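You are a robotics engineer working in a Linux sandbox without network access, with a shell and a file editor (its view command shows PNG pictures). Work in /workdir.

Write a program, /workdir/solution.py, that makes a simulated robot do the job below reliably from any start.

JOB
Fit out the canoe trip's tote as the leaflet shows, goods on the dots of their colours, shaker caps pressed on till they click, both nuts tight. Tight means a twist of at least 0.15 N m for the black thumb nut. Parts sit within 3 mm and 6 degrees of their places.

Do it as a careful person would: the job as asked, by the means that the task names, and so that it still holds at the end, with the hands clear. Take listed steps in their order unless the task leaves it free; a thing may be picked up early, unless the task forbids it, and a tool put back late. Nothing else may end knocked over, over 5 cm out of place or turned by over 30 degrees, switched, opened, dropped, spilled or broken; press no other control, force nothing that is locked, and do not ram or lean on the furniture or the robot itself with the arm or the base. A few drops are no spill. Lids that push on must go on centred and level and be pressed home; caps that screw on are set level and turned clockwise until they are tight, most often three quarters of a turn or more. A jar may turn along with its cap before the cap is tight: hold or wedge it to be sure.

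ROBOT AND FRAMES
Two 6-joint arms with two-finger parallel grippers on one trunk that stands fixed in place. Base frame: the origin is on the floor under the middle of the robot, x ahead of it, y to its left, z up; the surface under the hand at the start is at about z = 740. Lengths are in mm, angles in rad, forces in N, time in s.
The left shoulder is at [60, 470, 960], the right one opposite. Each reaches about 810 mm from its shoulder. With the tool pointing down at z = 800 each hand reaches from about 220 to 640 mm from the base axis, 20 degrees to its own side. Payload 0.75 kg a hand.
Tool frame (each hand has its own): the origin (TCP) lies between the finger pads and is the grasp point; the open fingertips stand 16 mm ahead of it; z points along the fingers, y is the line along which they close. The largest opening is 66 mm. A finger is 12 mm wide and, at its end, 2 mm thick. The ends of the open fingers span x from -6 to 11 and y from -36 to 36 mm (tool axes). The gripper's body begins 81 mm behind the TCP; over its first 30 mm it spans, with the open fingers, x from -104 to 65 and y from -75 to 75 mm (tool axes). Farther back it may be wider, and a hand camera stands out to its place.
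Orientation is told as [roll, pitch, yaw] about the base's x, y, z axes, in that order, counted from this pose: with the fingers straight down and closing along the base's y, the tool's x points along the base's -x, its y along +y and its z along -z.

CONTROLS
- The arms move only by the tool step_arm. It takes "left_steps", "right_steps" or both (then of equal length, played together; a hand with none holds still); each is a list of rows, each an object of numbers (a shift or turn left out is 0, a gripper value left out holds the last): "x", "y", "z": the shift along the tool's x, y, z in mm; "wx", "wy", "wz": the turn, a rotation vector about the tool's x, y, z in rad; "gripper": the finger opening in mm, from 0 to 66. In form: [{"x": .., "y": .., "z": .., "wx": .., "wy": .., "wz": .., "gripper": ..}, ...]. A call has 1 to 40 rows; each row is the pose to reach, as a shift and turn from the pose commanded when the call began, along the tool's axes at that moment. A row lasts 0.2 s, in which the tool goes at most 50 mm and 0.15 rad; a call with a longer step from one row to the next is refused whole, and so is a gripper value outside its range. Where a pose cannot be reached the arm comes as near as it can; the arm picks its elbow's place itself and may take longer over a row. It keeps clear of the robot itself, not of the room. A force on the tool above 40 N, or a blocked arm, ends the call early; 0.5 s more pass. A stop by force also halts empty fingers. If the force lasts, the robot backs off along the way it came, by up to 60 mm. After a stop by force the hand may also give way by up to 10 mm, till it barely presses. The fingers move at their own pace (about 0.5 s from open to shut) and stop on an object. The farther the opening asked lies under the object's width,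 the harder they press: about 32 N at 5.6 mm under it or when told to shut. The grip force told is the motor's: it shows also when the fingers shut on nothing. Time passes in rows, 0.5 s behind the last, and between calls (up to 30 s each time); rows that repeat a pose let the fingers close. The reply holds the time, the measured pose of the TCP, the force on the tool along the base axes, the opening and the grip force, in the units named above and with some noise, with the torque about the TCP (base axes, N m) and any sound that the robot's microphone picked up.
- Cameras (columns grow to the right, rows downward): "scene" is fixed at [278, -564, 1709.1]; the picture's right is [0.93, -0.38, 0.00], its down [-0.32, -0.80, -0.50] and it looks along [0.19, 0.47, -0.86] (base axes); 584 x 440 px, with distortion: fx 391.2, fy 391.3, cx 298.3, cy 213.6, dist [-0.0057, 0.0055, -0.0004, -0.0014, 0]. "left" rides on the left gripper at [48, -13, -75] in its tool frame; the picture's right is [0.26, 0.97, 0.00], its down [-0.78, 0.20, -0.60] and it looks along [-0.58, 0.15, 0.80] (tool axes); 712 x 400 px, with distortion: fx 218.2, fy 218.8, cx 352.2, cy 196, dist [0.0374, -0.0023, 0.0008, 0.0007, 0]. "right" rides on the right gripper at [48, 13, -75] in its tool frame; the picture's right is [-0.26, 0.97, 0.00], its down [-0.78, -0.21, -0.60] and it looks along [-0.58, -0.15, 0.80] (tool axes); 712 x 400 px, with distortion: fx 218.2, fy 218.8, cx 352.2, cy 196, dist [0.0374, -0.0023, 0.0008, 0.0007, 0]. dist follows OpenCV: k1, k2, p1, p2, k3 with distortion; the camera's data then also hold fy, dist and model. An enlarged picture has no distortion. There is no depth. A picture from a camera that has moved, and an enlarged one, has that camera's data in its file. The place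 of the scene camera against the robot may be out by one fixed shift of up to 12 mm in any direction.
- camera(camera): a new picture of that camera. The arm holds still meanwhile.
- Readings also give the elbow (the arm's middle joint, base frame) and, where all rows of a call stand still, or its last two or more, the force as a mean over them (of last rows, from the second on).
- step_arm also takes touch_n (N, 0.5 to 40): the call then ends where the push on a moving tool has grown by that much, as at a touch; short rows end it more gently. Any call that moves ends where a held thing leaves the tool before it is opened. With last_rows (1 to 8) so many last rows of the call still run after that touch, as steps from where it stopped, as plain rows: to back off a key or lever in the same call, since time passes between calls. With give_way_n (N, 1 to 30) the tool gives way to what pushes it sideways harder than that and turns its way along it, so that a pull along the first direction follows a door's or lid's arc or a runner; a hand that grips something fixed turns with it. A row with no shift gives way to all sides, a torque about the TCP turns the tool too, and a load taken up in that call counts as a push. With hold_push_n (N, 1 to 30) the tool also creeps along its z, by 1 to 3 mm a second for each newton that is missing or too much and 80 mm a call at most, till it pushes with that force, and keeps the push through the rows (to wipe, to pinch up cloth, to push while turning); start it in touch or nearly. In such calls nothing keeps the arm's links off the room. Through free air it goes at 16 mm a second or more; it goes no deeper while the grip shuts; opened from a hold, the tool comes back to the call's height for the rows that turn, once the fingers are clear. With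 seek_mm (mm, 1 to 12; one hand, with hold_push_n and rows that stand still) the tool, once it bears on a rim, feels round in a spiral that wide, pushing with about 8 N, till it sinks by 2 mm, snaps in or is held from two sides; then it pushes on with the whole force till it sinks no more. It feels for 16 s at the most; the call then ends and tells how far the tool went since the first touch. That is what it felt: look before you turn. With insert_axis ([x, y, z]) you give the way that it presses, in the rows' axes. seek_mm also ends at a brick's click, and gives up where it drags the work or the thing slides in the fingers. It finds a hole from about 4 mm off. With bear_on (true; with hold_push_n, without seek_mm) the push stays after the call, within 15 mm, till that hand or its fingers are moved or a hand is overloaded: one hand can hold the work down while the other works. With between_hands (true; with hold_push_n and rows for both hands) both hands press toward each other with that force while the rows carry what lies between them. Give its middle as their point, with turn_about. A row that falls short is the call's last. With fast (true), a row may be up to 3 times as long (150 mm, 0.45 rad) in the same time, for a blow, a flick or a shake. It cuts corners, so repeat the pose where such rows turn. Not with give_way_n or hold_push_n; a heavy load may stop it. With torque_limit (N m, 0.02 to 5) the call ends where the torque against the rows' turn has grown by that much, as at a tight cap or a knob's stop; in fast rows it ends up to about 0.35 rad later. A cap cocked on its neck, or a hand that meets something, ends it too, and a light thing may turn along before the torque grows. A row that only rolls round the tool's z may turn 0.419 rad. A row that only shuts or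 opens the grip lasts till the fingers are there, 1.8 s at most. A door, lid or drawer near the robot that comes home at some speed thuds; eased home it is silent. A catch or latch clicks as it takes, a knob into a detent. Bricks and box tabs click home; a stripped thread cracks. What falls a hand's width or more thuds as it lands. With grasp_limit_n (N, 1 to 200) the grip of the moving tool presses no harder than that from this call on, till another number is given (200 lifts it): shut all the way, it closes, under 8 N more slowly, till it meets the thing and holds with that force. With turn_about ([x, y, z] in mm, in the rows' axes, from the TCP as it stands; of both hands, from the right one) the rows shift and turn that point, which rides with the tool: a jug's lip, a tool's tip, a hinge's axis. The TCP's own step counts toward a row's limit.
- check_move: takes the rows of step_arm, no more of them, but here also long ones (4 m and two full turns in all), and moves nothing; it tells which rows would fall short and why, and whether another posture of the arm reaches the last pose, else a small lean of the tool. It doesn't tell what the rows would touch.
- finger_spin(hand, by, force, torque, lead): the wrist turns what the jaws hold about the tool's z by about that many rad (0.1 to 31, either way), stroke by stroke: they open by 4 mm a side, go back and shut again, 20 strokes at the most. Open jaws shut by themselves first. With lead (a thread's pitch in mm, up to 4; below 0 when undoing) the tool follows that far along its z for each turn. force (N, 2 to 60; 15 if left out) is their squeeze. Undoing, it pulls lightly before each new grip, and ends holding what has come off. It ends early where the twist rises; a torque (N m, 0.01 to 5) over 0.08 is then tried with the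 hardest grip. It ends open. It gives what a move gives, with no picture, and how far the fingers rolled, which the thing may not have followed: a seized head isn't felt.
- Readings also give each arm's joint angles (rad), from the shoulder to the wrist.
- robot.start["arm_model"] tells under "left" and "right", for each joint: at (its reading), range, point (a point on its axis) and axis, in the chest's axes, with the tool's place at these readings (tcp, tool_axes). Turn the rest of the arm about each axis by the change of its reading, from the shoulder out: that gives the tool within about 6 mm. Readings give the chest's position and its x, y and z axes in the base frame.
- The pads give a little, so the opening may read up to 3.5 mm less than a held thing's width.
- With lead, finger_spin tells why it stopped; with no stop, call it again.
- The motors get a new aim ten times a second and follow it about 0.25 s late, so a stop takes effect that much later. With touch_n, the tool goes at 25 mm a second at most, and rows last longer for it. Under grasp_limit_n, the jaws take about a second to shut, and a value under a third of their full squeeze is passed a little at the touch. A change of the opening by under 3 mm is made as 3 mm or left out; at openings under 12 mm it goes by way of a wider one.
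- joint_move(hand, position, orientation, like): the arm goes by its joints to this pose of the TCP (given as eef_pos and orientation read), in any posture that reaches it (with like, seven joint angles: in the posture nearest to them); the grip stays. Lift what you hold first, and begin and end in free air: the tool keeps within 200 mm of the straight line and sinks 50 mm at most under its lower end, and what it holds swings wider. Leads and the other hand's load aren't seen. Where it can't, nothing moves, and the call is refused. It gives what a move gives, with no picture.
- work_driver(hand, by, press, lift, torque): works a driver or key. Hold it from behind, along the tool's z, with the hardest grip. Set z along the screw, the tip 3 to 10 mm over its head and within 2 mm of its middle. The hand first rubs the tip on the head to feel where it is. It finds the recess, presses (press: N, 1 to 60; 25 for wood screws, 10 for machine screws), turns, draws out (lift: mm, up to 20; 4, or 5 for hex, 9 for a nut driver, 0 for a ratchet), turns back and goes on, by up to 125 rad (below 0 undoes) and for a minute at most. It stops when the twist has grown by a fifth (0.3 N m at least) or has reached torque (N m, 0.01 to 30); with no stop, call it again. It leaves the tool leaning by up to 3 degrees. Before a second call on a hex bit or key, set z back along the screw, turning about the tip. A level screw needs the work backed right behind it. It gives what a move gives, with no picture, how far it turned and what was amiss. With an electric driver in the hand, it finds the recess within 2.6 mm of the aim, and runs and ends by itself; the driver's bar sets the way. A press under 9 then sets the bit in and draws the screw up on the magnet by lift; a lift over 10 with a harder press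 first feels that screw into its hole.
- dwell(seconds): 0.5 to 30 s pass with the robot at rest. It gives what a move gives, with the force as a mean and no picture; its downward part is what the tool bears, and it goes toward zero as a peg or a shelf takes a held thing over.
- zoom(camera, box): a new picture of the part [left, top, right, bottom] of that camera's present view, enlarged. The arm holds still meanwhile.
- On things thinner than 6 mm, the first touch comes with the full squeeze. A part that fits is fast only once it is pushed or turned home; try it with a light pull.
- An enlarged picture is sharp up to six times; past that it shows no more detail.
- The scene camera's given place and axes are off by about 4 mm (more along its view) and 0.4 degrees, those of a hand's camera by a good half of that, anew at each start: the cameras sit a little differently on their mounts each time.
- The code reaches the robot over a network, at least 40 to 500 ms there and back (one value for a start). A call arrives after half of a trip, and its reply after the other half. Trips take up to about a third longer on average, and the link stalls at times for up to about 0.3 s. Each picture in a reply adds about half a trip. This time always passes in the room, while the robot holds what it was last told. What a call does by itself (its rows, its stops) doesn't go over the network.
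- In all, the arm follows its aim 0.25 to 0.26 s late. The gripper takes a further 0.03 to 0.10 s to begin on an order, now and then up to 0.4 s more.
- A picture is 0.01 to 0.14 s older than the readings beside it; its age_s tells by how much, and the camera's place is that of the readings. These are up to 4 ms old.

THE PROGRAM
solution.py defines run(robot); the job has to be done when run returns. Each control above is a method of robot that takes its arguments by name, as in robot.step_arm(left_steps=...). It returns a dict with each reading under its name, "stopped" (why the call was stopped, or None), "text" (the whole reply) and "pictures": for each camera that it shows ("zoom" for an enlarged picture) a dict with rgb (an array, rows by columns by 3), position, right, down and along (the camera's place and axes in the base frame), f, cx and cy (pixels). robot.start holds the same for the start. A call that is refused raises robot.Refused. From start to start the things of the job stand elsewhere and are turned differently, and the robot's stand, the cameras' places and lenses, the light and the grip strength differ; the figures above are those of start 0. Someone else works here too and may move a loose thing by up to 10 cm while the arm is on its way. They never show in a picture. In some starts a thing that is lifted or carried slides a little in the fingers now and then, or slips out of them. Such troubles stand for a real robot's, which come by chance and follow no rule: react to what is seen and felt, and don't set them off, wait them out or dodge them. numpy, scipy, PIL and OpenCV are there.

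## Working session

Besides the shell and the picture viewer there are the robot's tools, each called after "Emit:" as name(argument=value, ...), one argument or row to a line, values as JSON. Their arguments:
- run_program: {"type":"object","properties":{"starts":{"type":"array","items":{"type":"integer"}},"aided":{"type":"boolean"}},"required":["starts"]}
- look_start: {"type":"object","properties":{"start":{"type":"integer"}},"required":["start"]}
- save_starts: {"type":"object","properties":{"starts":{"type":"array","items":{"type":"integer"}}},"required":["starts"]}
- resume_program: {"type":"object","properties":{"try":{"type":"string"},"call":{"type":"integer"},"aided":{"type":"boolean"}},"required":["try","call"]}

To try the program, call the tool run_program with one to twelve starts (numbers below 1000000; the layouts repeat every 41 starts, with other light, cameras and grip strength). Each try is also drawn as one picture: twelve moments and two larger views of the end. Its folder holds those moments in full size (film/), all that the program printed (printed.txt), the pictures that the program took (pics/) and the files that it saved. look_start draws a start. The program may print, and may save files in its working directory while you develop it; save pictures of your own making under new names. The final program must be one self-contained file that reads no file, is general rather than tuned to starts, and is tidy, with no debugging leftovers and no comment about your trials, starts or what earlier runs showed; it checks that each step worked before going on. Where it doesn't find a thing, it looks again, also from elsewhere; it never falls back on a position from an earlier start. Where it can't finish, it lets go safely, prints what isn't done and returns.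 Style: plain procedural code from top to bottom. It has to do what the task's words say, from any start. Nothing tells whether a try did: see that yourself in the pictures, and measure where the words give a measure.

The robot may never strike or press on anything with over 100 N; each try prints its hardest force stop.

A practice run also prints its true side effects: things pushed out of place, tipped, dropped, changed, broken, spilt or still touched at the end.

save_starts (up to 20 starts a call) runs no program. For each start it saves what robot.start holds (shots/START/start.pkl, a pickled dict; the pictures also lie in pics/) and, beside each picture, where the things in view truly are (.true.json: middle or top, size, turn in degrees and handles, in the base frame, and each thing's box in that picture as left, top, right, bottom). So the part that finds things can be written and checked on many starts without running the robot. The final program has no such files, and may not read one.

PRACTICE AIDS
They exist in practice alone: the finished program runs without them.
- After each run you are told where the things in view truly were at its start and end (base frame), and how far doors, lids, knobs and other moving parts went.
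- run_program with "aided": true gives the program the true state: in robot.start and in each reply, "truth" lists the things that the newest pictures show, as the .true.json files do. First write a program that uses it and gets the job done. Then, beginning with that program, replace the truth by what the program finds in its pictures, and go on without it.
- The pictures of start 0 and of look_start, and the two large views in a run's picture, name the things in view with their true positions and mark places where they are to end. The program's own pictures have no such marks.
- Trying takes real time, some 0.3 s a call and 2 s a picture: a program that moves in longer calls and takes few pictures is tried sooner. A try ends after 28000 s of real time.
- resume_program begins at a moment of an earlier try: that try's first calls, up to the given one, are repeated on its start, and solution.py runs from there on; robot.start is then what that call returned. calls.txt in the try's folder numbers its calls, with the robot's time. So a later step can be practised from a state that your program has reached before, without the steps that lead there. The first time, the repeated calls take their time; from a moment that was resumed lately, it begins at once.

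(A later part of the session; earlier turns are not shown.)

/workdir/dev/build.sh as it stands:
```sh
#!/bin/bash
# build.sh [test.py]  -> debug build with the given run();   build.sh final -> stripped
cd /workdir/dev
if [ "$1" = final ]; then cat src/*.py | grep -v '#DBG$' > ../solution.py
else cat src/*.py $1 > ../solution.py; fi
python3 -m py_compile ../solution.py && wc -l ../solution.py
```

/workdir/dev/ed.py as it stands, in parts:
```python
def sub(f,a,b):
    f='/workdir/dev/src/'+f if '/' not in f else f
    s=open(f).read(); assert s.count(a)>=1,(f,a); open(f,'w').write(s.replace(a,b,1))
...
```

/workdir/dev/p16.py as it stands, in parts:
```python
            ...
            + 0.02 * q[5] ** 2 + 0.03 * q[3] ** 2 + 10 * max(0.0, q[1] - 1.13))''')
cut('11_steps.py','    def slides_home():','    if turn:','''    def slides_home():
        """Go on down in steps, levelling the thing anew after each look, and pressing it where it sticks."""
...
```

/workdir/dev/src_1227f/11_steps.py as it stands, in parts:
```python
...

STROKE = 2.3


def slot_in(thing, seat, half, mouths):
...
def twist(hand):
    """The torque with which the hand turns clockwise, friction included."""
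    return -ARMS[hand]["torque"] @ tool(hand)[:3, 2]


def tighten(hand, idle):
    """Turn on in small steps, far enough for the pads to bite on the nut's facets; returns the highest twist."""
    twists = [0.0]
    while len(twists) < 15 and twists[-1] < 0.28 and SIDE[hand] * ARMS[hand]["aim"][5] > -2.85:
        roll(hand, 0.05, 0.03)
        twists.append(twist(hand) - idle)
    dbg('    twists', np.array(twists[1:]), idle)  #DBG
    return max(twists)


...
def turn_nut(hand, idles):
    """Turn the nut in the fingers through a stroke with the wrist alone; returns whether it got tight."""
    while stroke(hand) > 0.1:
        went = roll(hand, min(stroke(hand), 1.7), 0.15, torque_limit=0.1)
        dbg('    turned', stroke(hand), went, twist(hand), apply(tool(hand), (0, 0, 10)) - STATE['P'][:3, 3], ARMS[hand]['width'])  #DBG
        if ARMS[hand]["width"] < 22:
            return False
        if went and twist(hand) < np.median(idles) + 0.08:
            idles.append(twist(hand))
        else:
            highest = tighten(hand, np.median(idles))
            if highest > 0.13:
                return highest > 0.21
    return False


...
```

```bash
cd /workdir/dev; cat > p18.py <<'EOF'
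from ed import *
sub('11_steps.py','''    """Turn on in small steps, far enough for the pads to bite on the nut's facets; returns the highest twist."""''',
'''    """Turn on in small steps, till the pads bite on the nut's facets or slip off them; returns the highest twist."""''')
sub('11_steps.py','''        twists.append(twist(hand) - idle)
''','''        twists.append(twist(hand) - idle)
        if max(twists) > max(TIGHT, twists[-1] + 0.05):
            break
''')
sub('11_steps.py','return highest > 0.21','return highest > TIGHT')
sub('11_steps.py','STROKE = 2.3\n','STROKE = 2.3\nTIGHT = 0.21\n')
EOF
python3 p18.py
grep -v '#DBG$' src/01_base.py; grep -v '#DBG$' src/04_travel.py
```

```text
"""Fit out the canoe trip's tote: dividers, goods, shaker caps, carrying bar and thumb nuts.

Poses are 4 x 4 matrices in the base frame, lengths are in mm and angles in rad. A thing is a dict with
its kind, its name and its pose; its frame lies at the middle of its foot, with z up.
"""
import itertools
import math

import cv2
import numpy as np
from scipy.ndimage import gaussian_filter, median_filter
from scipy.optimize import least_squares, linear_sum_assignment
from scipy.spatial import ConvexHull
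from scipy.spatial.transform import Rotation

TABLE = 740.0
HANDS = ("left", "right")
SIDE = {"left": 1.0, "right": -1.0}
OTHER = {"left": "right", "right": "left"}
UP = np.array([0.0, 0.0, 1.0])

STATE = {}
ARMS = {}
THINGS = []
MISSING = []


class Trouble(Exception):
    """A step did not come out as it should."""


# ---------------------------------------------------------------- poses

def rot_x(a):
    c, s = math.cos(a), math.sin(a)
    return np.array([[1.0, 0, 0], [0, c, -s], [0, s, c]])


def rot_y(a):
    c, s = math.cos(a), math.sin(a)
    return np.array([[c, 0, s], [0, 1.0, 0], [-s, 0, c]])


def rot_z(a):
    c, s = math.cos(a), math.sin(a)
    return np.array([[c, -s, 0], [s, c, 0], [0, 0, 1.0]])


def rot_about(w):
    angle = math.sqrt(w[0] ** 2 + w[1] ** 2 + w[2] ** 2)
    if angle < 1e-15:
        return np.eye(3)
    k = np.array([[0, -w[2], w[1]], [w[2], 0, -w[0]], [-w[1], w[0], 0]]) / angle
    return np.eye(3) + math.sin(angle) * k + (1 - math.cos(angle)) * k @ k


def pose(place=(0, 0, 0), axes=None):
    T = np.eye(4)
    T[:3, 3] = place
    if axes is not None:
        T[:3, :3] = axes
    return T


def flat(x, y, yaw=0.0, z=TABLE):
    return pose((x, y, z), rot_z(yaw))


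def inverse(T):
    return pose(-T[:3, :3].T @ T[:3, 3], T[:3, :3].T)


def apply(T, points):
    return np.asarray(points, float) @ T[:3, :3].T + T[:3, 3]


def shifted(T, by):
    return pose(T[:3, 3] + by, T[:3, :3])


def turn_of(T):
    return Rotation.from_matrix(T[:3, :3]).as_rotvec()


def twist_of(T):
    return np.concatenate([T[:3, 3], turn_of(T)])


def twisted(x):
    return pose(x[:3], rot_about(x[3:6]))


def yaw_of(T):
    return math.atan2(T[1, 0], T[0, 0])


def tilt_of(T):
    return math.acos(min(1.0, max(-1.0, T[2, 2])))


def heading(a):
    return np.array([math.cos(a), math.sin(a), 0.0])


def between(A, B, t):
    return pose(A[:3, 3] + t * (B[:3, 3] - A[:3, 3]), A[:3, :3] @ rot_about(t * turn_of(inverse(A) @ B)))


def pointing_down(yaw, lean=0.0):
    """Tool axes with the camera looking toward yaw, and the fingers leaning that way by lean."""
    return rot_z(yaw) @ rot_y(math.pi - lean)


# ---------------------------------------------------------------- kinematics

UPPER_ARM = np.array([60.0, 0.0, 300.0])
FOREARM = 300.0
WRIST_TO_TCP = 200.0
SHOULDER = {hand: np.array([60.0, 470.0 * SIDE[hand], 960.0]) for hand in HANDS}
JOINT_LOW = np.array([-2.9, -1.7, 0.5, -2.2, 0.2, -2.92])
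JOINT_HIGH = np.array([2.9, 1.205, 2.75, 2.2, 2.12, 2.92])
LEEWAY = np.array([1.0, 0.05, 1.0, 1.0, 0.5, 1.0])
MOUNT = {hand: pose((47.72, -12.63 * SIDE[hand], -75.0),
                    rot_z(-math.pi / 2 - 0.2587 * SIDE[hand]) @ rot_x(0.6395) @ rot_z(math.pi)) for hand in HANDS}


def outward(hand, P):
    """The direction from a hand's shoulder to a place, seen from above."""
    return math.atan2(P[1, 3] - SHOULDER[hand][1], P[0, 3] - SHOULDER[hand][0])


def links(hand, q):
    """The elbow, the wrist and the tool pose at these six joint angles."""
    way = -SIDE[hand]
    axes = rot_z(way * q[0]) @ rot_y(q[1])
    elbow = SHOULDER[hand] + axes @ UPPER_ARM
    axes = axes @ rot_y(q[2])
    wrist = elbow + FOREARM * axes[:, 2]
    axes = axes @ rot_z(way * q[3]) @ rot_y(q[4]) @ rot_z(way * q[5])
    return elbow, wrist, pose(wrist + WRIST_TO_TCP * axes[:, 2], axes)


def forward(hand, q):
    return links(hand, q)[2]


def backward(hand, T):
    """The joint angles, elbow up, for a tool pose; beyond its reach the arm is taken as stretched."""
    way = -SIDE[hand]
    x, y, z = T[:3, 3] - WRIST_TO_TCP * T[:3, 2] - SHOULDER[hand]
    upper, crook = math.hypot(UPPER_ARM[0], UPPER_ARM[2]), math.atan2(UPPER_ARM[0], UPPER_ARM[2])
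    bend = math.acos(min(1.0, max(-1.0, (x * x + y * y + z * z - upper ** 2 - FOREARM ** 2) / (2 * upper * FOREARM))))
    swing = math.atan2(y, x)
    lift = (math.atan2(math.hypot(x, y), z) - crook
            - math.atan2(FOREARM * math.sin(bend), upper + FOREARM * math.cos(bend)))
    W = (rot_z(swing) @ rot_y(lift + bend + crook)).T @ T[:3, :3]
    return np.array([way * swing, lift, bend + crook, way * math.atan2(W[1, 2], W[0, 2]),
                     math.acos(min(1.0, max(-1.0, W[2, 2]))), way * math.atan2(W[2, 1], -W[2, 0])])


def joint_errors(q, trim):
    """How far the links truly stand from the motors' readings: offsets, sag under their weight and gearing."""
    fore = q[1] + q[2]
    on_wrist = 0.7 * (math.sin(fore) * math.cos(q[4]) + math.cos(fore) * math.sin(q[4]) * math.cos(q[3]))
    on_elbow = 3.7 * math.sin(fore) + on_wrist
    on_shoulder = 6.4 * math.sin(q[1] + 0.2) + on_elbow
    on_roll = -0.7 * math.sin(fore) * math.sin(q[4]) * math.sin(q[3])
    load = np.array([0.0, on_shoulder - 7, on_elbow - 3.5, on_roll, on_wrist, 0.0])
    return trim[0:6] + trim[12:18] * load + trim[18:24] * (q - (0.7, 0.4, 1.2, 0.0, 1.3, 0.0))


def true_stand(hand, trim):
    return shifted(twisted(trim[24:30]), SHOULDER[hand]) @ pose(-SHOULDER[hand])


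def true_tool(hand, q, trim=None):
    if trim is None:
        return ARMS[hand]["stand"] @ forward(hand, q + joint_errors(q, ARMS[hand]["trim"]))
    return true_stand(hand, trim) @ forward(hand, q + joint_errors(q, trim))


def true_mount(hand, trim=None):
    return MOUNT[hand] @ twisted((ARMS[hand]["trim"] if trim is None else trim)[6:12])


def in_range(q, spare):
    return (q > JOINT_LOW + spare * LEEWAY).all() and (q < JOINT_HIGH - spare * LEEWAY).all()


def joints_for(hand, T, spare=0.0):
    """The motor angles that truly put the tool at T, or None where that is out of reach."""
    real = backward(hand, inverse(ARMS[hand]["stand"]) @ T)
    if real[2] < JOINT_LOW[2] - 0.1:
        return None
    q = real - joint_errors(real - ARMS[hand]["trim"][:6], ARMS[hand]["trim"])
    return q if in_range(q, spare) else None


# ---------------------------------------------------------------- keeping clear

FAR = 30.0
BASE = solids_of([{"kind": "base", "pose": np.eye(4)}])


def skin(corners, step):
    """Points about step apart on a convex solid, its corners and edges first."""
    count = int(2 * np.ptp(corners, axis=0).max() / step) + 1
    shares = np.array([(i, j, count - i - j) for i in range(count + 1) for j in range(count + 1 - i)]) / count
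    shares = shares[np.argsort(-(shares == 0).sum(1), kind="stable")]
    points = np.einsum("sk,fkj->sfj", shares, corners[ConvexHull(corners).simplices]).reshape(-1, 3)
    return points[np.unique(np.floor(points / step), axis=0, return_index=True)[1]]


def skin_of(thing):
    form = SHAPES[thing["kind"]]
    if "skin" not in form:
        form["skin"] = np.vstack([skin(corners, max(6.0, radius / 7 if radius > 150 else min(11.0, radius / 7)))
                                  for corners, radius in zip(form["corners"], form["radii"])])
    return form["skin"]


def gaps(points, solids):
    """How far each of the points stays from the solids, up to FAR."""
    planes, low, high = solids[0], points.min(0), points.max(0)
    nearest = planes[..., :3] @ ((low + high) / 2) + planes[..., 3] - np.abs(planes[..., :3]) @ ((high - low) / 2)
    planes = planes[nearest.max(1, initial=-FAR) < FAR].transpose(1, 0, 2).reshape(-1, 4).astype(np.float32)
    depths = planes[:, :3] @ points.T.astype(np.float32) + planes[:, 3:]
    return depths.reshape(PLANES, -1, len(points)).max(0).min(0, initial=FAR)


def gap(points, solids):
    return float(gaps(points, solids).min())


def room_for(parts, solids):
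    return min(gap(apply(part["pose"], skin_of(part)), solids) for part in parts)


def off_base(hand, q):
    """How far the hand stays from the robot's own base, both truly and as the arm's controller reckons it."""
    tools = [T for T in (forward(hand, q), true_tool(hand, q)) if T[0, 3] < 430]
    return min([room_for(hand_parts(hand, T, OPEN), BASE) for T in tools], default=FAR)


def obstacles(hand):
    """The solids that this hand has to keep clear of."""
    things = solids_of(all_but(THINGS, ARMS[hand]["held"]))
    return tuple(np.concatenate(pair) for pair in zip(things, solids_of(other_arm(hand), 8.0)))


def moving_parts(hand, q):
    parts, held = arm_parts(hand, q, ARMS[hand]["width"]), ARMS[hand]["held"]
    if held is not None:
        parts.append({"kind": held["kind"], "pose": parts[2]["pose"] @ held["in hand"]})
    return parts[:3] + parts[4:]


def leans_by(hand, q):
    """How far the held thing is from upright at these joint angles."""
    held = ARMS[hand]["held"]
    return math.pi if held is None else tilt_of(true_tool(hand, q) @ held["in hand"])


def leg(hand, a, b):
    """Joint angles along the line from a to b, with the wrist turned so that an upright thing in the hand stays so."""
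    count, held = 1 + int(np.abs((b - a) * (600, 600, 450, 250, 250, 150)).max() / 12), ARMS[hand]["held"]
    path = list(np.linspace(a, b, count + 1))
    if max(leans_by(hand, a), leans_by(hand, b)) < 0.6:
        ups = [forward(hand, q)[:3, :3] @ held["in hand"][:3, 2] for q in path]
        for i in range(1, count):
            T, up = forward(hand, path[i]), ups[0] + (ups[-1] - ups[0]) * i / count
            axes = rot_about(np.cross(ups[i], up)) @ T[:3, :3]
            path[i] = backward(hand, pose(T[:3, 3] + WRIST_TO_TCP * (axes[:, 2] - T[:3, 2]), axes))
    return path


def leg_is_clear(hand, path, solids, ends, spare):
    """Whether the arm can follow the path with room to spare; near the ends it need have no more room than there."""
    path = np.array(path)
    if not in_range(path, -0.1) or np.abs(np.diff(path, axis=0)).max() > 0.4:
        return False
    for q in path[np.argsort(SPREAD[:len(path)])]:
        parts = moving_parts(hand, q)
        wanted = min([spare] + [room - 1.5 + 0.1 * np.linalg.norm(parts[2]["pose"][:3, 3] - place)
                                for place, room in ends])
        if min(room_for(parts, solids), off_base(hand, q)) < wanted:
            return False
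    return True


def raised(hand, q, rise):
    """Joint angles for the tool that much higher, leaning and drawn in as far as the arm's reach asks."""
    T = true_tool(hand, q)
    out = heading(outward(hand, T))
    for k in range(60):
        axes = rot_about(np.cross(out, UP) * min(0.0175 * k, 0.28)) @ T[:3, :3]
        higher = joints_for(hand, pose(T[:3, 3] + rise * UP - 7.5 * max(0, k - 16) * out, axes), -0.05)
        if higher is not None and np.abs(higher - q).max() < 1.5:
            return higher
    return None


def route(hand, start, goal, spare=14.0):
    """The legs of a clear way between two postures, over all that stands on the table; None if there is none."""
    solids, known, rng = obstacles(hand), {}, np.random.default_rng(3)
    ends = [(true_tool(hand, q)[:3, 3], min(room_for(moving_parts(hand, q), solids), off_base(hand, q)))
            for q in (start, goal)]

    def legs_through(*stops):
        stops = [start] + [q for q in stops if q is not None] + [goal]
        for a, b in zip(stops, stops[1:]):
            key = a.tobytes() + b.tobytes()
            if key not in known:
                path = leg(hand, a, b)
                known[key] = path if leg_is_clear(hand, path, solids, ends, spare) else None
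            if known[key] is None:
                return None
        return [known[a.tobytes() + b.tobytes()] for a, b in zip(stops, stops[1:])]

    rises, above = np.array([0, 25, 55, 90, 130, 180, 240]), []
    ceiling = TABLE + (125 if ARMS[hand]["held"] is None else 160)
    for q in (start, goal):
        lowest = min(apply(part["pose"], skin_of(part))[:, 2].min() for part in moving_parts(hand, q))
        least = max(0.0, ceiling - lowest) if np.linalg.norm(ends[0][0] - ends[1][0]) > 90 else 0.0
        above.append([raised(hand, q, rise) if rise else None for rise in least + rises])
    for i, j in sorted(np.ndindex(len(rises), len(rises)), key=sum):
        legs = legs_through(above[0][i], above[1][j])
        if legs:
            return legs
    for _ in range(150):
        a, b = (side[rng.integers(5)] for side in above)
        middle = raised(hand, (start + goal) / 2 + rng.normal(size=6) * (0.3, 0.15, 0.3, 0, 0, 0.5),
                        rng.uniform(40, 220))
        if middle is not None and leans_by(hand, middle) < 0.45 + 2 * max(leans_by(hand, q) for q in (start, goal)):
            legs = legs_through(a, middle, b)
            if legs:
                return legs
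    return route(hand, start, goal, 0.45 * spare) if spare > 4 else None


def follow(hand, legs):
    pace = 40.0 if ARMS[hand]["held"] is None else 25.0
    if not play_rows(hand, [q for path in legs for q in paced(hand, path, pace) + [path[-1]]]):
        raise Trouble(f"the {hand} hand was stopped on its way")


def parking(hand):
    return joints_for(hand, pose((290, 430 * SIDE[hand], 1090), pointing_down(0.0)))


def park(hand):
    """Draw the hand back to its own side, high above everything."""
    if np.abs(ARMS[hand]["q"] - parking(hand)).max() > 0.15:
        legs = route(hand, ARMS[hand]["aim"], parking(hand))
        if legs is None:
            raise Trouble(f"the {hand} hand can't draw back")
        follow(hand, legs)


def travel(hand, goal):
    """Take the hand to a posture by a clear way, with the other one out of that way unless it holds something."""
    if ARMS[OTHER[hand]]["held"] is None:
        park(OTHER[hand])
    legs = route(hand, ARMS[hand]["aim"], goal)
    if legs is None:
        raise Trouble(f"the {hand} hand finds no clear way")
    follow(hand, legs)
```

```bash
cd /workdir/dev; grep -v '#DBG$' src/07_survey.py
```

```text
# ---------------------------------------------------------------- finding the loose things

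SURVEY = (((250, 430), (280, 460), 0.0), ((330, 330), (470, 600), 0.9), ((330, 440), (470, 450), 0.0),
          ((410, 400), (690, 430), 0.0), ((370, 470), (480, 240), -1.1), ((390, 200), (700, 130), -0.1),
          ((340, 170), (500, 130), 0.0), ((330, 130), (390, -20), -0.9), ((260, 240), (390, 220), 0.0),
          ((270, 140), (290, 130), 0.0))


def survey_views(attempt):
    """Pictures of the whole table from both hands; each attempt looks from other places."""
    views = []
    for hand in HANDS:
        s = SIDE[hand]
        for (ex, ey), (x, y), yaw in SURVEY:
            eye = np.array([ex, s * ey, 1160.0]) + 60 * min(attempt, 1) * heading(s * (2.1 * attempt - 0.5))
            T = lookout(hand, (x, s * y, TABLE), eye, s * yaw)
            q = joints_for(hand, T)
            if q is not None:
                sweep(hand, [q], 40.0)
                views.append(snap(hand, apply(T, [(x, y, 350) for x in (-70, 150) for y in (-300, 300)])))
        park(hand)
    return views


CELL = 2.0
CORNER = (170.0, -760.0)
CELLS = (350, 760)
ROUND = ("flask", "shaker", "capped shaker", "tin", "cap", "nut")
YAWS = {"table": (2, 0.25), "leaflet": (20, 1), "tote": (60, 1.5), "rack": (15, 1), "bar": (90, 1.5),
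        **{kind: (0, 1) for kind in ROUND}}
SPANS = {"long divider": (134, 30), "short divider": (68, 30), "bar": (150, 11)}
COLOURS = {
    "oil flask": (0.17, 0.02, -0.80), "syrup flask": (0.11, -0.39, -0.92), "soap flask": (-0.63, -0.31, -0.02),
    "match tin": (-0.34, -0.34, -0.35), "salt shaker": (0.04, 0.01, -0.02), "pepper shaker": (-0.96, -0.99, -1.0),
    "cinnamon shaker": (-0.28, -0.71, -1.02), "chili shaker": (-0.15, -0.94, -1.02),
    "cap": (-0.70, -0.20, -0.52), "nut": (-0.75, -0.78, -0.75),
}
PATTERNS = {
    "table": {0: SHAPES["table"]["edges"]},
    "leaflet": {0: edge((0, -212, 0), (0, 212, 0)), 84: edge((48.5, -202, 0), (48.5, 202, 0))},
    "tote": {52: np.vstack([edge((-x, -y, 0), (x, -y, 0), (x, y, 0), (-x, y, 0), (-x, -y, 0))
                            for x, y in ((139.5, 73.5), (129.5, 63.5))])},
    "long divider": {60: np.vstack([edge((-134, y, 0), (134, y, 0)) for y in (-2.5, 2.5)])},
    "short divider": {60: np.vstack([edge((-68, y, 0), (68, y, 0)) for y in (-2.5, 2.5)])},
    "bar": {14: np.vstack([edge((-134, y, 0), (134, y, 0)) for y in (-11, 11)]
                          + [ring(x, 0, 0, r) for x in (-STUD_X, STUD_X) for r in (13, 13, 4, 4)])},
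    "nut": {14: np.vstack([ring(0, 0, 0, 13.5), ring(0, 0, 0, 3.5)])},
    "cap": {14: ring(0, 0, 0, 23.2)},
    "shaker": {74: ring(0, 0, 0, 23.9), 84: ring(0, 0, 0, 18)},
    "flask": {88: ring(0, 0, 0, 24.3), 114: ring(0, 0, 0, 13.7)},
    "capped shaker": {89: ring(0, 0, 0, 23.2)},
    "tin": {95: ring(0, 0, 0, 22.6)},
}


def edge_map(views, z, corner=CORNER, cells=CELLS):
    """Where the views agree on an edge in the plane z over the table, as twice its angle in a complex number."""
    total, count = 0, 0.7
    for view in views:
        image, seen = plan_view(view, TABLE + z, corner, cells, CELL)
        slope = (cv2.Sobel(image, -1, 1, 0) + 1j * cv2.Sobel(image, -1, 0, 1)) / 8
        doubled = (slope ** 2).sum(2)
        seen = cv2.erode(seen.astype(np.uint8), np.ones((3, 3)))
        total, count = total + seen * doubled / (np.abs(doubled) + 3.0 ** 2), count + seen
    return (total / count).astype(np.complex64)


def pattern_of(thing):
    if thing["kind"] != "rack":
        return PATTERNS[thing["kind"]]
    seats = [(inverse(thing["pose"]) @ rider["pose"], PATTERNS[rider["kind"]][60]) for rider in riders_of(thing)]
    return {68: np.vstack([rows + (*seat[:2, 3], 0, 0, 0, 0) for seat, rows in seats])}


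def matches(maps, views, pattern, yaws, count):
    """The best few level poses for a thing, by how well its pattern of edges lies on the maps."""
    best, turn = -1.0, 0.0
    for yaw in yaws:
        score = 0.0
        for z, rows in pattern.items():
            if z not in maps:
                maps[z] = edge_map(views, z)
            points, along = rows[:, :3] @ rot_z(yaw).T / CELL, rows[:, 3:] @ rot_z(yaw).T
            half = np.abs(points[:, :2]).max(0).astype(int) + 2
            doubled = -(along[:, 0] + 1j * along[:, 1]) ** 2 / len(rows) / len(pattern)
            for part in (np.real, np.imag):
                kernel = np.zeros(2 * half[::-1] + 1, np.float32)
                np.add.at(kernel, tuple((np.rint(points[:, :2]).astype(int) + half).T[::-1]), part(doubled))
                score = score + cv2.filter2D(part(maps[z]).copy(), -1, kernel, borderType=cv2.BORDER_CONSTANT)
        best, turn = np.maximum(best, score), np.where(score > best, yaw, turn)
    peaks = np.argwhere(best == cv2.dilate(best, np.ones((15, 15))))
    peaks = peaks[np.argsort(-best[tuple(peaks.T)])[:count]]
    return [(best[j, i], flat(CORNER[0] + CELL * i, CORNER[1] + CELL * j, turn[j, i])) for j, i in peaks]


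def colour_of(thing, views):
    """The colour of a round thing, as the logarithm of its ratio to the table's around it."""
    bands = {"nut": ((14.4,), 9), "cap": ((14,), 15), "flask": ((25, 45, 93), 24)}
    heights, radius = bands.get(thing["kind"], ((15, 30, 42), 23.9))
    turns = np.arange(24) * math.pi / 12
    points = apply(thing["pose"], [(*((20 if z == 93 else radius) * heading(a))[:2], z)
                                   for z in heights for a in turns])
    around = apply(flat(*footing(thing)[:2, 3]), [r * heading(a) for r in (45, 70, 95) for a in turns])
    solids, ratios = solids_of(all_but(THINGS, thing) + [thing], -0.5), []
    for view in views:
        colours = []
        for places in (points, around):
            pixels = project(view, places)
            keep = in_frame(view, pixels) & ~hidden(places, view["pose"][:3, 3], solids) & ~covered(view, places)
            colours.append(2 * np.log(sampled(toned(view), pixels[keep][None])[0] + 8) if keep.sum() > 5 else None)
        if colours[0] is not None and colours[1] is not None:
            ratios.extend(colours[0] - np.median(colours[1], axis=0))
    return np.median(ratios, axis=0) if ratios else np.full(3, 9.0)


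def colour_miss(name, colour):
    miss = colour - COLOURS.get(name, colour)
    return np.linalg.norm(miss - 0.65 * miss.mean())


def has_room(thing, T):
    """Whether the thing at T would rest on the table or on something known, and be clear of all else."""
    for table in named("table"):
        x, y, _ = apply(inverse(table["pose"]) @ T, (0, 0, 0))
        if x < (300 if thing["kind"] == "leaflet" else 5) or abs(y) > 645:
            return False
    solids = solids_of(all_but(THINGS, thing, *named("table"), *riders_of(thing)))
    return (gap(apply(T, 0.8 * skin_of(thing) + UP), solids) > 0
            and (T[2, 3] < TABLE + 1 or gap(apply(T, [-2 * UP]), solids) < 0))


def best_views(thing, views, count=3):
    group = [thing] + riders_of(thing)
    return sorted(views, key=lambda view: -sum(len(outline(view, part, THINGS)[0]) for part in group))[:count]


def refine(thing, views):
    """Fit a thing on the table to the pictures that show most of it; returns how well it fits."""
    shift, turn = (4, 3.0) if lies(thing) else (2, 0.0 if thing["kind"] in ROUND else 0.7)
    entry = loose(thing, (shift, shift, 0.0 if thing["kind"] == "table" else 0.3), (0, 0, turn), footing(thing))
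    return overall(fit(best_views(thing, views), [thing] + riders_of(thing), [entry], reach=8))


def adopt(wanted, scores, poses, least, base):
    """Share out the places among the missing things by their scores; returns the things that got one."""
    scores, found = np.reshape(scores, (-1, len(wanted))), []
    for row, column in zip(*linear_sum_assignment(scores, maximize=True)):
        if scores[row, column] > least:
            found.append(wanted[column])
            put(wanted[column], poses[row][column])
            wanted[column]["on"] = base
    THINGS.extend(found)
    MISSING[:] = all_but(MISSING, *found)
    return found


def search(kind, views, maps, least, floor):
    """Look for the missing things of one kind at that height over the table."""
    wanted, scores, poses = [thing for thing in MISSING if thing["kind"] == kind], [], []
    most, step = YAWS[kind]
    yaws = yaw_of(wanted[0]["pose"]) + np.radians(np.arange(-most, most + step / 2, step))
    pattern = {z + floor: rows for z, rows in pattern_of(wanted[0]).items()}
    for score, T in matches(maps, views, pattern, yaws, len(wanted) + 24):
        T = shifted(T, floor * UP)
        if score <= least or len(poses) >= len(wanted) + 2 or kind != "table" and not has_room(wanted[0], T):
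            continue
        trial, misses = {"kind": kind, "pose": T}, [0.0] * len(wanted)
        if kind in ROUND and refine(trial, views) < 0.3:
            continue
        if kind in ROUND and not floor:
            colour = colour_of(trial, views)
            misses = [colour_miss(thing["name"], colour) for thing in wanted]
        scores.append([score - 0.6 * max(0.0, miss - 0.15) for miss in misses])
        poses.append([T] * len(wanted))
    for thing in adopt(wanted, scores, poses, least, named("tote")[0] if floor else None):
        refine(thing, views)


def either_way(thing, T, views, asides=(0,)):
    """Fit a good that lies near T, with its top toward either end; returns the best score and pose.

    It is looked for all along its axis, and at these distances beside that.
    """
    trial = dict(thing, pose=T)
    views = best_views(trial, views)
    for step, sides in ((11, asides), (6, (0,))):
        tries = []
        for start in (trial["pose"], upside_down(trial)):
            for along, aside in itertools.product(range(-45, 46, step), sides):
                trial["pose"] = start @ pose((0, aside, along))
                tries.append((refine(trial, views), trial["pose"]))
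        share, trial["pose"] = max(tries, key=lambda entry: entry[0])
    return share - 0.6 * max(0.0, colour_miss(thing["name"], colour_of(trial, views)) - 0.2), trial["pose"]


def search_fallen(views, maps, least):
    """Look for the missing goods lying on their sides on the table."""
    wanted, tries = [thing for thing in MISSING if thing["name"] in GOODS], []
    pattern = {24: np.vstack([edge((-42, y, 0), (42, y, 0)) for y in (-25.5, 25.5)]
                             + [edge((x, -20, 0), (x, 20, 0)) for x in (-42, 42)])}
    taken = all_but(THINGS, *named("table"))
    for _, P in matches(maps, views, pattern, np.radians(range(0, 180, 5)), 80) if wanted else ():
        trial = {"kind": "shaker", "pose": on_its_side("shaker", P)}
        core = apply(trial["pose"], 0.8 * skin_of(trial) + 8 * UP)
        if len(tries) < len(wanted) + 6 and on_table([P[:3, 3]], -10, 690) and gap(core, solids_of(taken)) > 0:
            tries.append([either_way(thing, on_its_side(thing["kind"], P), views, (-20, -10, 0, 10, 20))
                          for thing in wanted])
            if max(score for score, _ in tries[-1]) > least:
                taken.append(trial)
    for thing in adopt(wanted, [[score for score, _ in row] for row in tries],
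                       [[T for _, T in row] for row in tries], least, None) if tries else ():
        thing["askew"] = True


def wood_map(views, z, corner, cells):
    """Where the views show the reddish wood of the dividers in the plane z over the table, from -1 to 1."""
    total, count = 0, 0.7
    for view in views:
        image, seen = plan_view(view, TABLE + z, corner, cells, CELL)
        here, all_over = (2 * np.log((part[..., 0] + 8) / (part[..., 2] + 8))
                          for part in (image, toned(view)[::8, ::8]))
        total, count = total + seen * np.tanh((here - np.percentile(all_over, 20) - 0.75) / 0.2), count + seen
    return total / count


def rectangles(views, near, half, breadth):
    """The frames in which a wooden rectangle, lying any way round near a place, fits the pictures best."""
    rng, cell, corner = np.random.default_rng(5), np.array([CELL, CELL, 5.0]), np.array([*(near[:2] - 260), TABLE])
    edges, wood = (np.array([layer(views, z, corner, (260, 260)) for z in range(0, 125, 5)]).T
                   for layer in (edge_map, wood_map))
    x, y, _ = apply(inverse(named("table")[0]["pose"]), np.mgrid[:260, :260, :1].T[0] * cell + corner).T
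    wood[(x < 10) | (x > 680) | (np.abs(y) > 640)] = -0.5
    for planes, middle, radius in zip(*solids_of(all_but(THINGS, *named("table")))):
        box = tuple(slice(*np.clip((mid + np.array([-6 - radius, radius + 6]) - low) / step, 0, size).astype(int))
                    for mid, low, step, size in zip(middle, corner, cell, edges.shape))
        depth = ((np.moveaxis(np.mgrid[box], 0, -1) * cell + corner) @ planes[:, :3].T + planes[:, 3]).max(-1)
        edges[box][depth < 5] = 0
        wood[box] = np.minimum(wood[box], np.select([depth < 0, depth < 5], [-2, 0], 1))
    rim = edge(*[(x * half, y * breadth, 0) for x, y in ((-1, -1), (1, -1), (1, 1), (-1, 1), (-1, -1))])
    rim = rim[::len(rim) // 40]
    guesses, spread = np.array([[*near[:2], TABLE + 30, 0, 0, 0]]), np.array([70, 70, 20, 9, 0.2, 9])
    for blur, count, keep in ((5, 120000, 2000), (4, 60000, 600), (3, 30000, 200), (2, 20000, 80), (1.5, 15000, 16)):
        trials = np.vstack([guesses, rng.choice(guesses, count) + spread * rng.normal(size=(count, 6))])
        axes = Rotation.from_euler("ZYX", trials[:, 3:]).as_matrix()
        outer, inner = ((rim[:, :3] * shrink @ axes.transpose(0, 2, 1) + trials[:, None, :3] - corner) / cell
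                        for shrink in (1.0, (0.9, 0.6, 0.0)))
        field = gaussian_filter(edges, (blur / CELL, blur / CELL, 0)) * blur / 2
        on_rim, within = (volume.take(np.ravel_multi_index(np.rint(points).astype(int).T, volume.shape, "clip").T)
                          for volume, points in ((field, outer), (wood, inner)))
        score = ((0.4 * within - (on_rim * ((axes[:, 0] - 1j * axes[:, 1]) @ rim[:, 3:].T) ** 2).real).mean(1)
                 + 0.15 * np.minimum(0, outer[..., 2].min(1)))
        order = np.argsort(-score)
        order = order[np.sort(np.unique(trials[order, :3] // (36 / blur), axis=0, return_index=True)[1])][:keep]
        guesses, spread = trials[order], blur * np.array([1.2, 1.2, 1, 1.5 / half, 1.5 / half, 1.5 / breadth])
    return [pose(trials[k, :3], axes[k]) for k in order]


def fit_askew(views, thing, doubt):
    """Fit a thing that may lie any way round; returns the share of its edge points that were found and their number."""
    turn = doubt * np.array([0.7, 0.7, 0.0] if thing["kind"] in ROUND else [1.5, 0.5, 0.5])
    return fit(views, [thing], [loose(thing, doubt, turn, middle_of(thing))])[0]


def strange_places(views, near):
    """The places around near where the views show something other than the table and the known things."""
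    corner, total, count = near[:2] - 300, 0, 1.5
    points = np.column_stack([np.mgrid[:120, :120].T.reshape(-1, 2) * 5.0 + corner, np.full(120 * 120, TABLE + 24)])
    solids = solids_of(all_but(THINGS, *named("table")), 3.0)
    for view in views:
        eye, (image, seen) = view["pose"][:3, 3], plan_view(view, TABLE + 24, corner, (120, 120), 5.0)
        behind = eye + (points - eye) * (eye[2] - TABLE) / (eye[2] - TABLE - 24)
        x, y, _ = apply(inverse(named("table")[0]["pose"]), behind).T
        seen &= (~hidden(behind, eye, solids) & (x > 5) & (x < 600) & (np.abs(y) < 645)).reshape(seen.shape)
        if seen.any():
            colour = 2 * np.log(image + 8)
            colour = seen[..., None] * (colour - np.median(colour[seen], axis=0))
            colour -= cv2.resize(median_filter(colour[1::3, 1::3], (9, 9, 1)), (120, 120))
            colour -= 0.5 * colour.mean(2, keepdims=True)
            total, count = total + seen * np.minimum(1, np.linalg.norm(colour, axis=2) / 0.3), count + seen
    field = gaussian_filter(total / count, 2.5) / (1 + ((points - near) ** 2).sum(1).reshape(120, 120) / 400 ** 2)
    peaks = np.flatnonzero(field == cv2.dilate(field, np.ones((15, 15))))
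    return points[peaks[np.argsort(-field.flat[peaks])[:4]]]


def guesses_for(thing, views):
    """Frames in which the middle of a fallen thing might lie."""
    kind, near = thing["kind"], thing["pose"][:3, 3]
    if kind in SPANS:
        return [T for P in rectangles(views, near, *SPANS[kind]) for quarter in (range(4) if kind == "bar" else (1, 3))
                for T in [P @ pose(axes=rot_x(quarter * math.pi / 2))] if kind != "bar" or T[2, 2] > -0.3]
    _, _, width, top, _ = HOLDS[kind]
    return [pose((x, y, TABLE + (width * math.sin(tilt) + top * abs(math.cos(tilt))) / 2), rot_z(turn) @ rot_y(tilt))
            for x, y, _ in strange_places(views, near) for tilt in np.linspace(0, math.pi, 9)
            for turn in np.linspace(0, 2 * math.pi, 1 + int(15 * math.sin(tilt)), endpoint=False)]


def merit_of(trial, views, doubt):
    """Fit a guess at a fallen thing; it loses by sinking into things, by floating and by copying a known thing."""
    put(trial, shifted(trial["pose"], max(0.0, TABLE - corners_of(trial)[:, 2].min()) * UP))
    share = overall(fit_askew(best_views(trial, views, 4), trial, doubt))
    points = apply(trial["pose"], skin_of(trial))
    room = gaps(points, solids_of(all_but(THINGS, *named("table"))))
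    astray = abs(min(room.min(), points[:, 2].min() - TABLE))
    miss = colour_miss(trial["name"], colour_of(trial, views)) if trial["kind"] in ROUND else 0.0
    return share - np.maximum(0.0, (astray - 3, (room < 6).mean() - 0.3, miss - 0.25)) @ (0.03, 0.8, 0.6)


def search_askew(thing, views):
    """Look for a thing near where it has fallen, lying or leaning any way round."""
    trials = [dict(thing, pose=T @ pose(-HOLDS[thing["kind"]][3] / 2 * UP)) for T in guesses_for(thing, views)]
    trials += [dict(thing, pose=shifted(thing["pose"], -fall * UP))
               for fall in np.arange(0, thing["pose"][2, 3] - TABLE + 8, 8)]
    for doubt, keep in ((4.0 if thing["kind"] in SPANS else 9.0, 24), (4.0, 8), (2.0, 1)):
        for trial in trials:
            trial["score"] = merit_of(trial, views, doubt)
        trials.sort(key=lambda trial: -trial["score"])
        del trials[keep:]
    if adopt([thing], [trials[0]["score"]], [[trials[0]["pose"]]], 0.7 if thing["kind"] in SPANS else 0.55, None):
        thing["askew"] = True


def new_thing(name, kind=None):
    return {"kind": kind or name, "name": name, "pose": flat(0, 0)}


def named(name):
    return [thing for thing in THINGS if thing["name"] == name]


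def survey(views):
    """Find the missing things on the table or in the tote, with more pictures from elsewhere while some don't show."""
    for attempt in range(3):
        views, maps = views + (survey_views(attempt) if attempt else []), {}
        for least in (0.52, 0.36):
            for kind in YAWS:
                floors = [0.0]
                if kind in ROUND and named("tote") and riders_of(named("tote")[0]):
                    floors += {round(P[2, 3] - TABLE) for P in perches()} if kind in ("cap", "nut") else [FLOOR]
                for floor in floors:
                    if any(thing["kind"] == kind for thing in MISSING):
                        search(kind, views, maps, least, floor)
            if any("in hand" in thing for thing in THINGS + MISSING):
                search_fallen(views, maps, least + 0.08)
                for thing in [thing for thing in MISSING if thing["kind"] in HOLDS]:
                    if thing.get("askew", False) == (least > 0.5):
                        search_askew(thing, views)
        if not MISSING:
            return
    raise Trouble("not to be found: " + ", ".join(thing["name"] for thing in MISSING))


def find_all():
    """Find everything that the job needs, and what stands around it."""
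    rack = new_thing("rack")
    for y in RACK_ROWS:
        THINGS.append(dict(new_thing("short divider" if y else "long divider"), on=rack, pose=flat(0, y, z=TABLE + 8)))
    MISSING.extend([new_thing("table"), new_thing("leaflet"), rack, new_thing("bar")])
    MISSING.extend(new_thing(name, kind) for name, (kind, *_) in GOODS.items())
    MISSING.extend(new_thing(name) for name in ["cap"] * 4 + ["nut"] * 2)
    survey(survey_views(0))


def loose_things():
    return [thing for thing in THINGS if thing["kind"] in HOLDS and not thing.get("on")]


def find_again():
    """Find anew all that stands loose on the table, or has left the fingers."""
    views = survey_views(0)
    for thing in loose_things():
        lose(thing)
    for thing in named("tote") + named("rack"):
        if (thing["kind"] == "tote" or riders_of(thing)) and refine(thing, views) < 0.4:
            lose(thing)
    survey(views)
```

```bash
cd /workdir/dev; ./build.sh final && python3 lint.py; cp ../solution.py final_1227g.py; cp -r src src_1227g; grep -n -i -E 'dbg|traceback|pickle|open\(|truth|keep\(|six\(' ../solution.py | head; md5sum ../solution.py
```

```text
2768 ../solution.py
undefined []
long []
>120: 0
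def spacing 34
def spacing 2366
def spacing 2728
[]
['xyz', 'force', 'x', 'y', 'z', 'wx', 'wy', 'wz', 'stopped', 'out of reach', 'snap', 'right palm', ' palm', 'stable', 'pictures', 'zoom', 'down', 'along', 'position', 'jac', 'clip', 'there is no place for the tote where the hands reach all of it', 'no hand can slide the tote', 'the long divider', 'the check of the goods', 'the bar', 'starting', 'tightening', 'a step keeps failing']
555ce92bf97994e6a3ca6d5402d62f3d  ../solution.py
```

```bash
cd /workdir; sed -n '28,38p;2360,2370p;2722,2732p' solution.py; cat dev/lint.py | grep -n spacing
```

```text
class Trouble(Exception):
    """A step did not come out as it should."""


# ---------------------------------------------------------------- poses

def rot_x(a):
    c, s = math.cos(a), math.sin(a)
    return np.array([[1.0, 0, 0], [0, c, -s], [0, s, c]])


        else:
            drag_tote(goal)


# ---------------------------------------------------------------- bringing loose things within reach

def tip_grip(thing, hand):
    """The grip with the very fingertips that comes least short of a far thing's middle, and by how much."""
    place = source_of(thing)
    for short in range(10):
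        for lean in np.radians(range(50, 70)):
            return
    raise Trouble("the nut doesn't get tight")


# ---------------------------------------------------------------- the job

def steps():
    """The steps in the leaflet's order, as (what it is for, function, arguments)."""
    inner_first = sorted(GOODS, key=lambda name: (-GOODS[name][2], abs(GOODS[name][1])))
    return ([("the tote's place", arrange, ()), ("the long divider", put_long_divider, ())]
            + [(f"short divider {number + 1}", put_short_divider, (number,)) for number in range(3)]
23:    if L[i+1].startswith(('def ','class ')) and (L[i] or L[i-1]) and not L[i].startswith('#'): print('def spacing',i+2)
```

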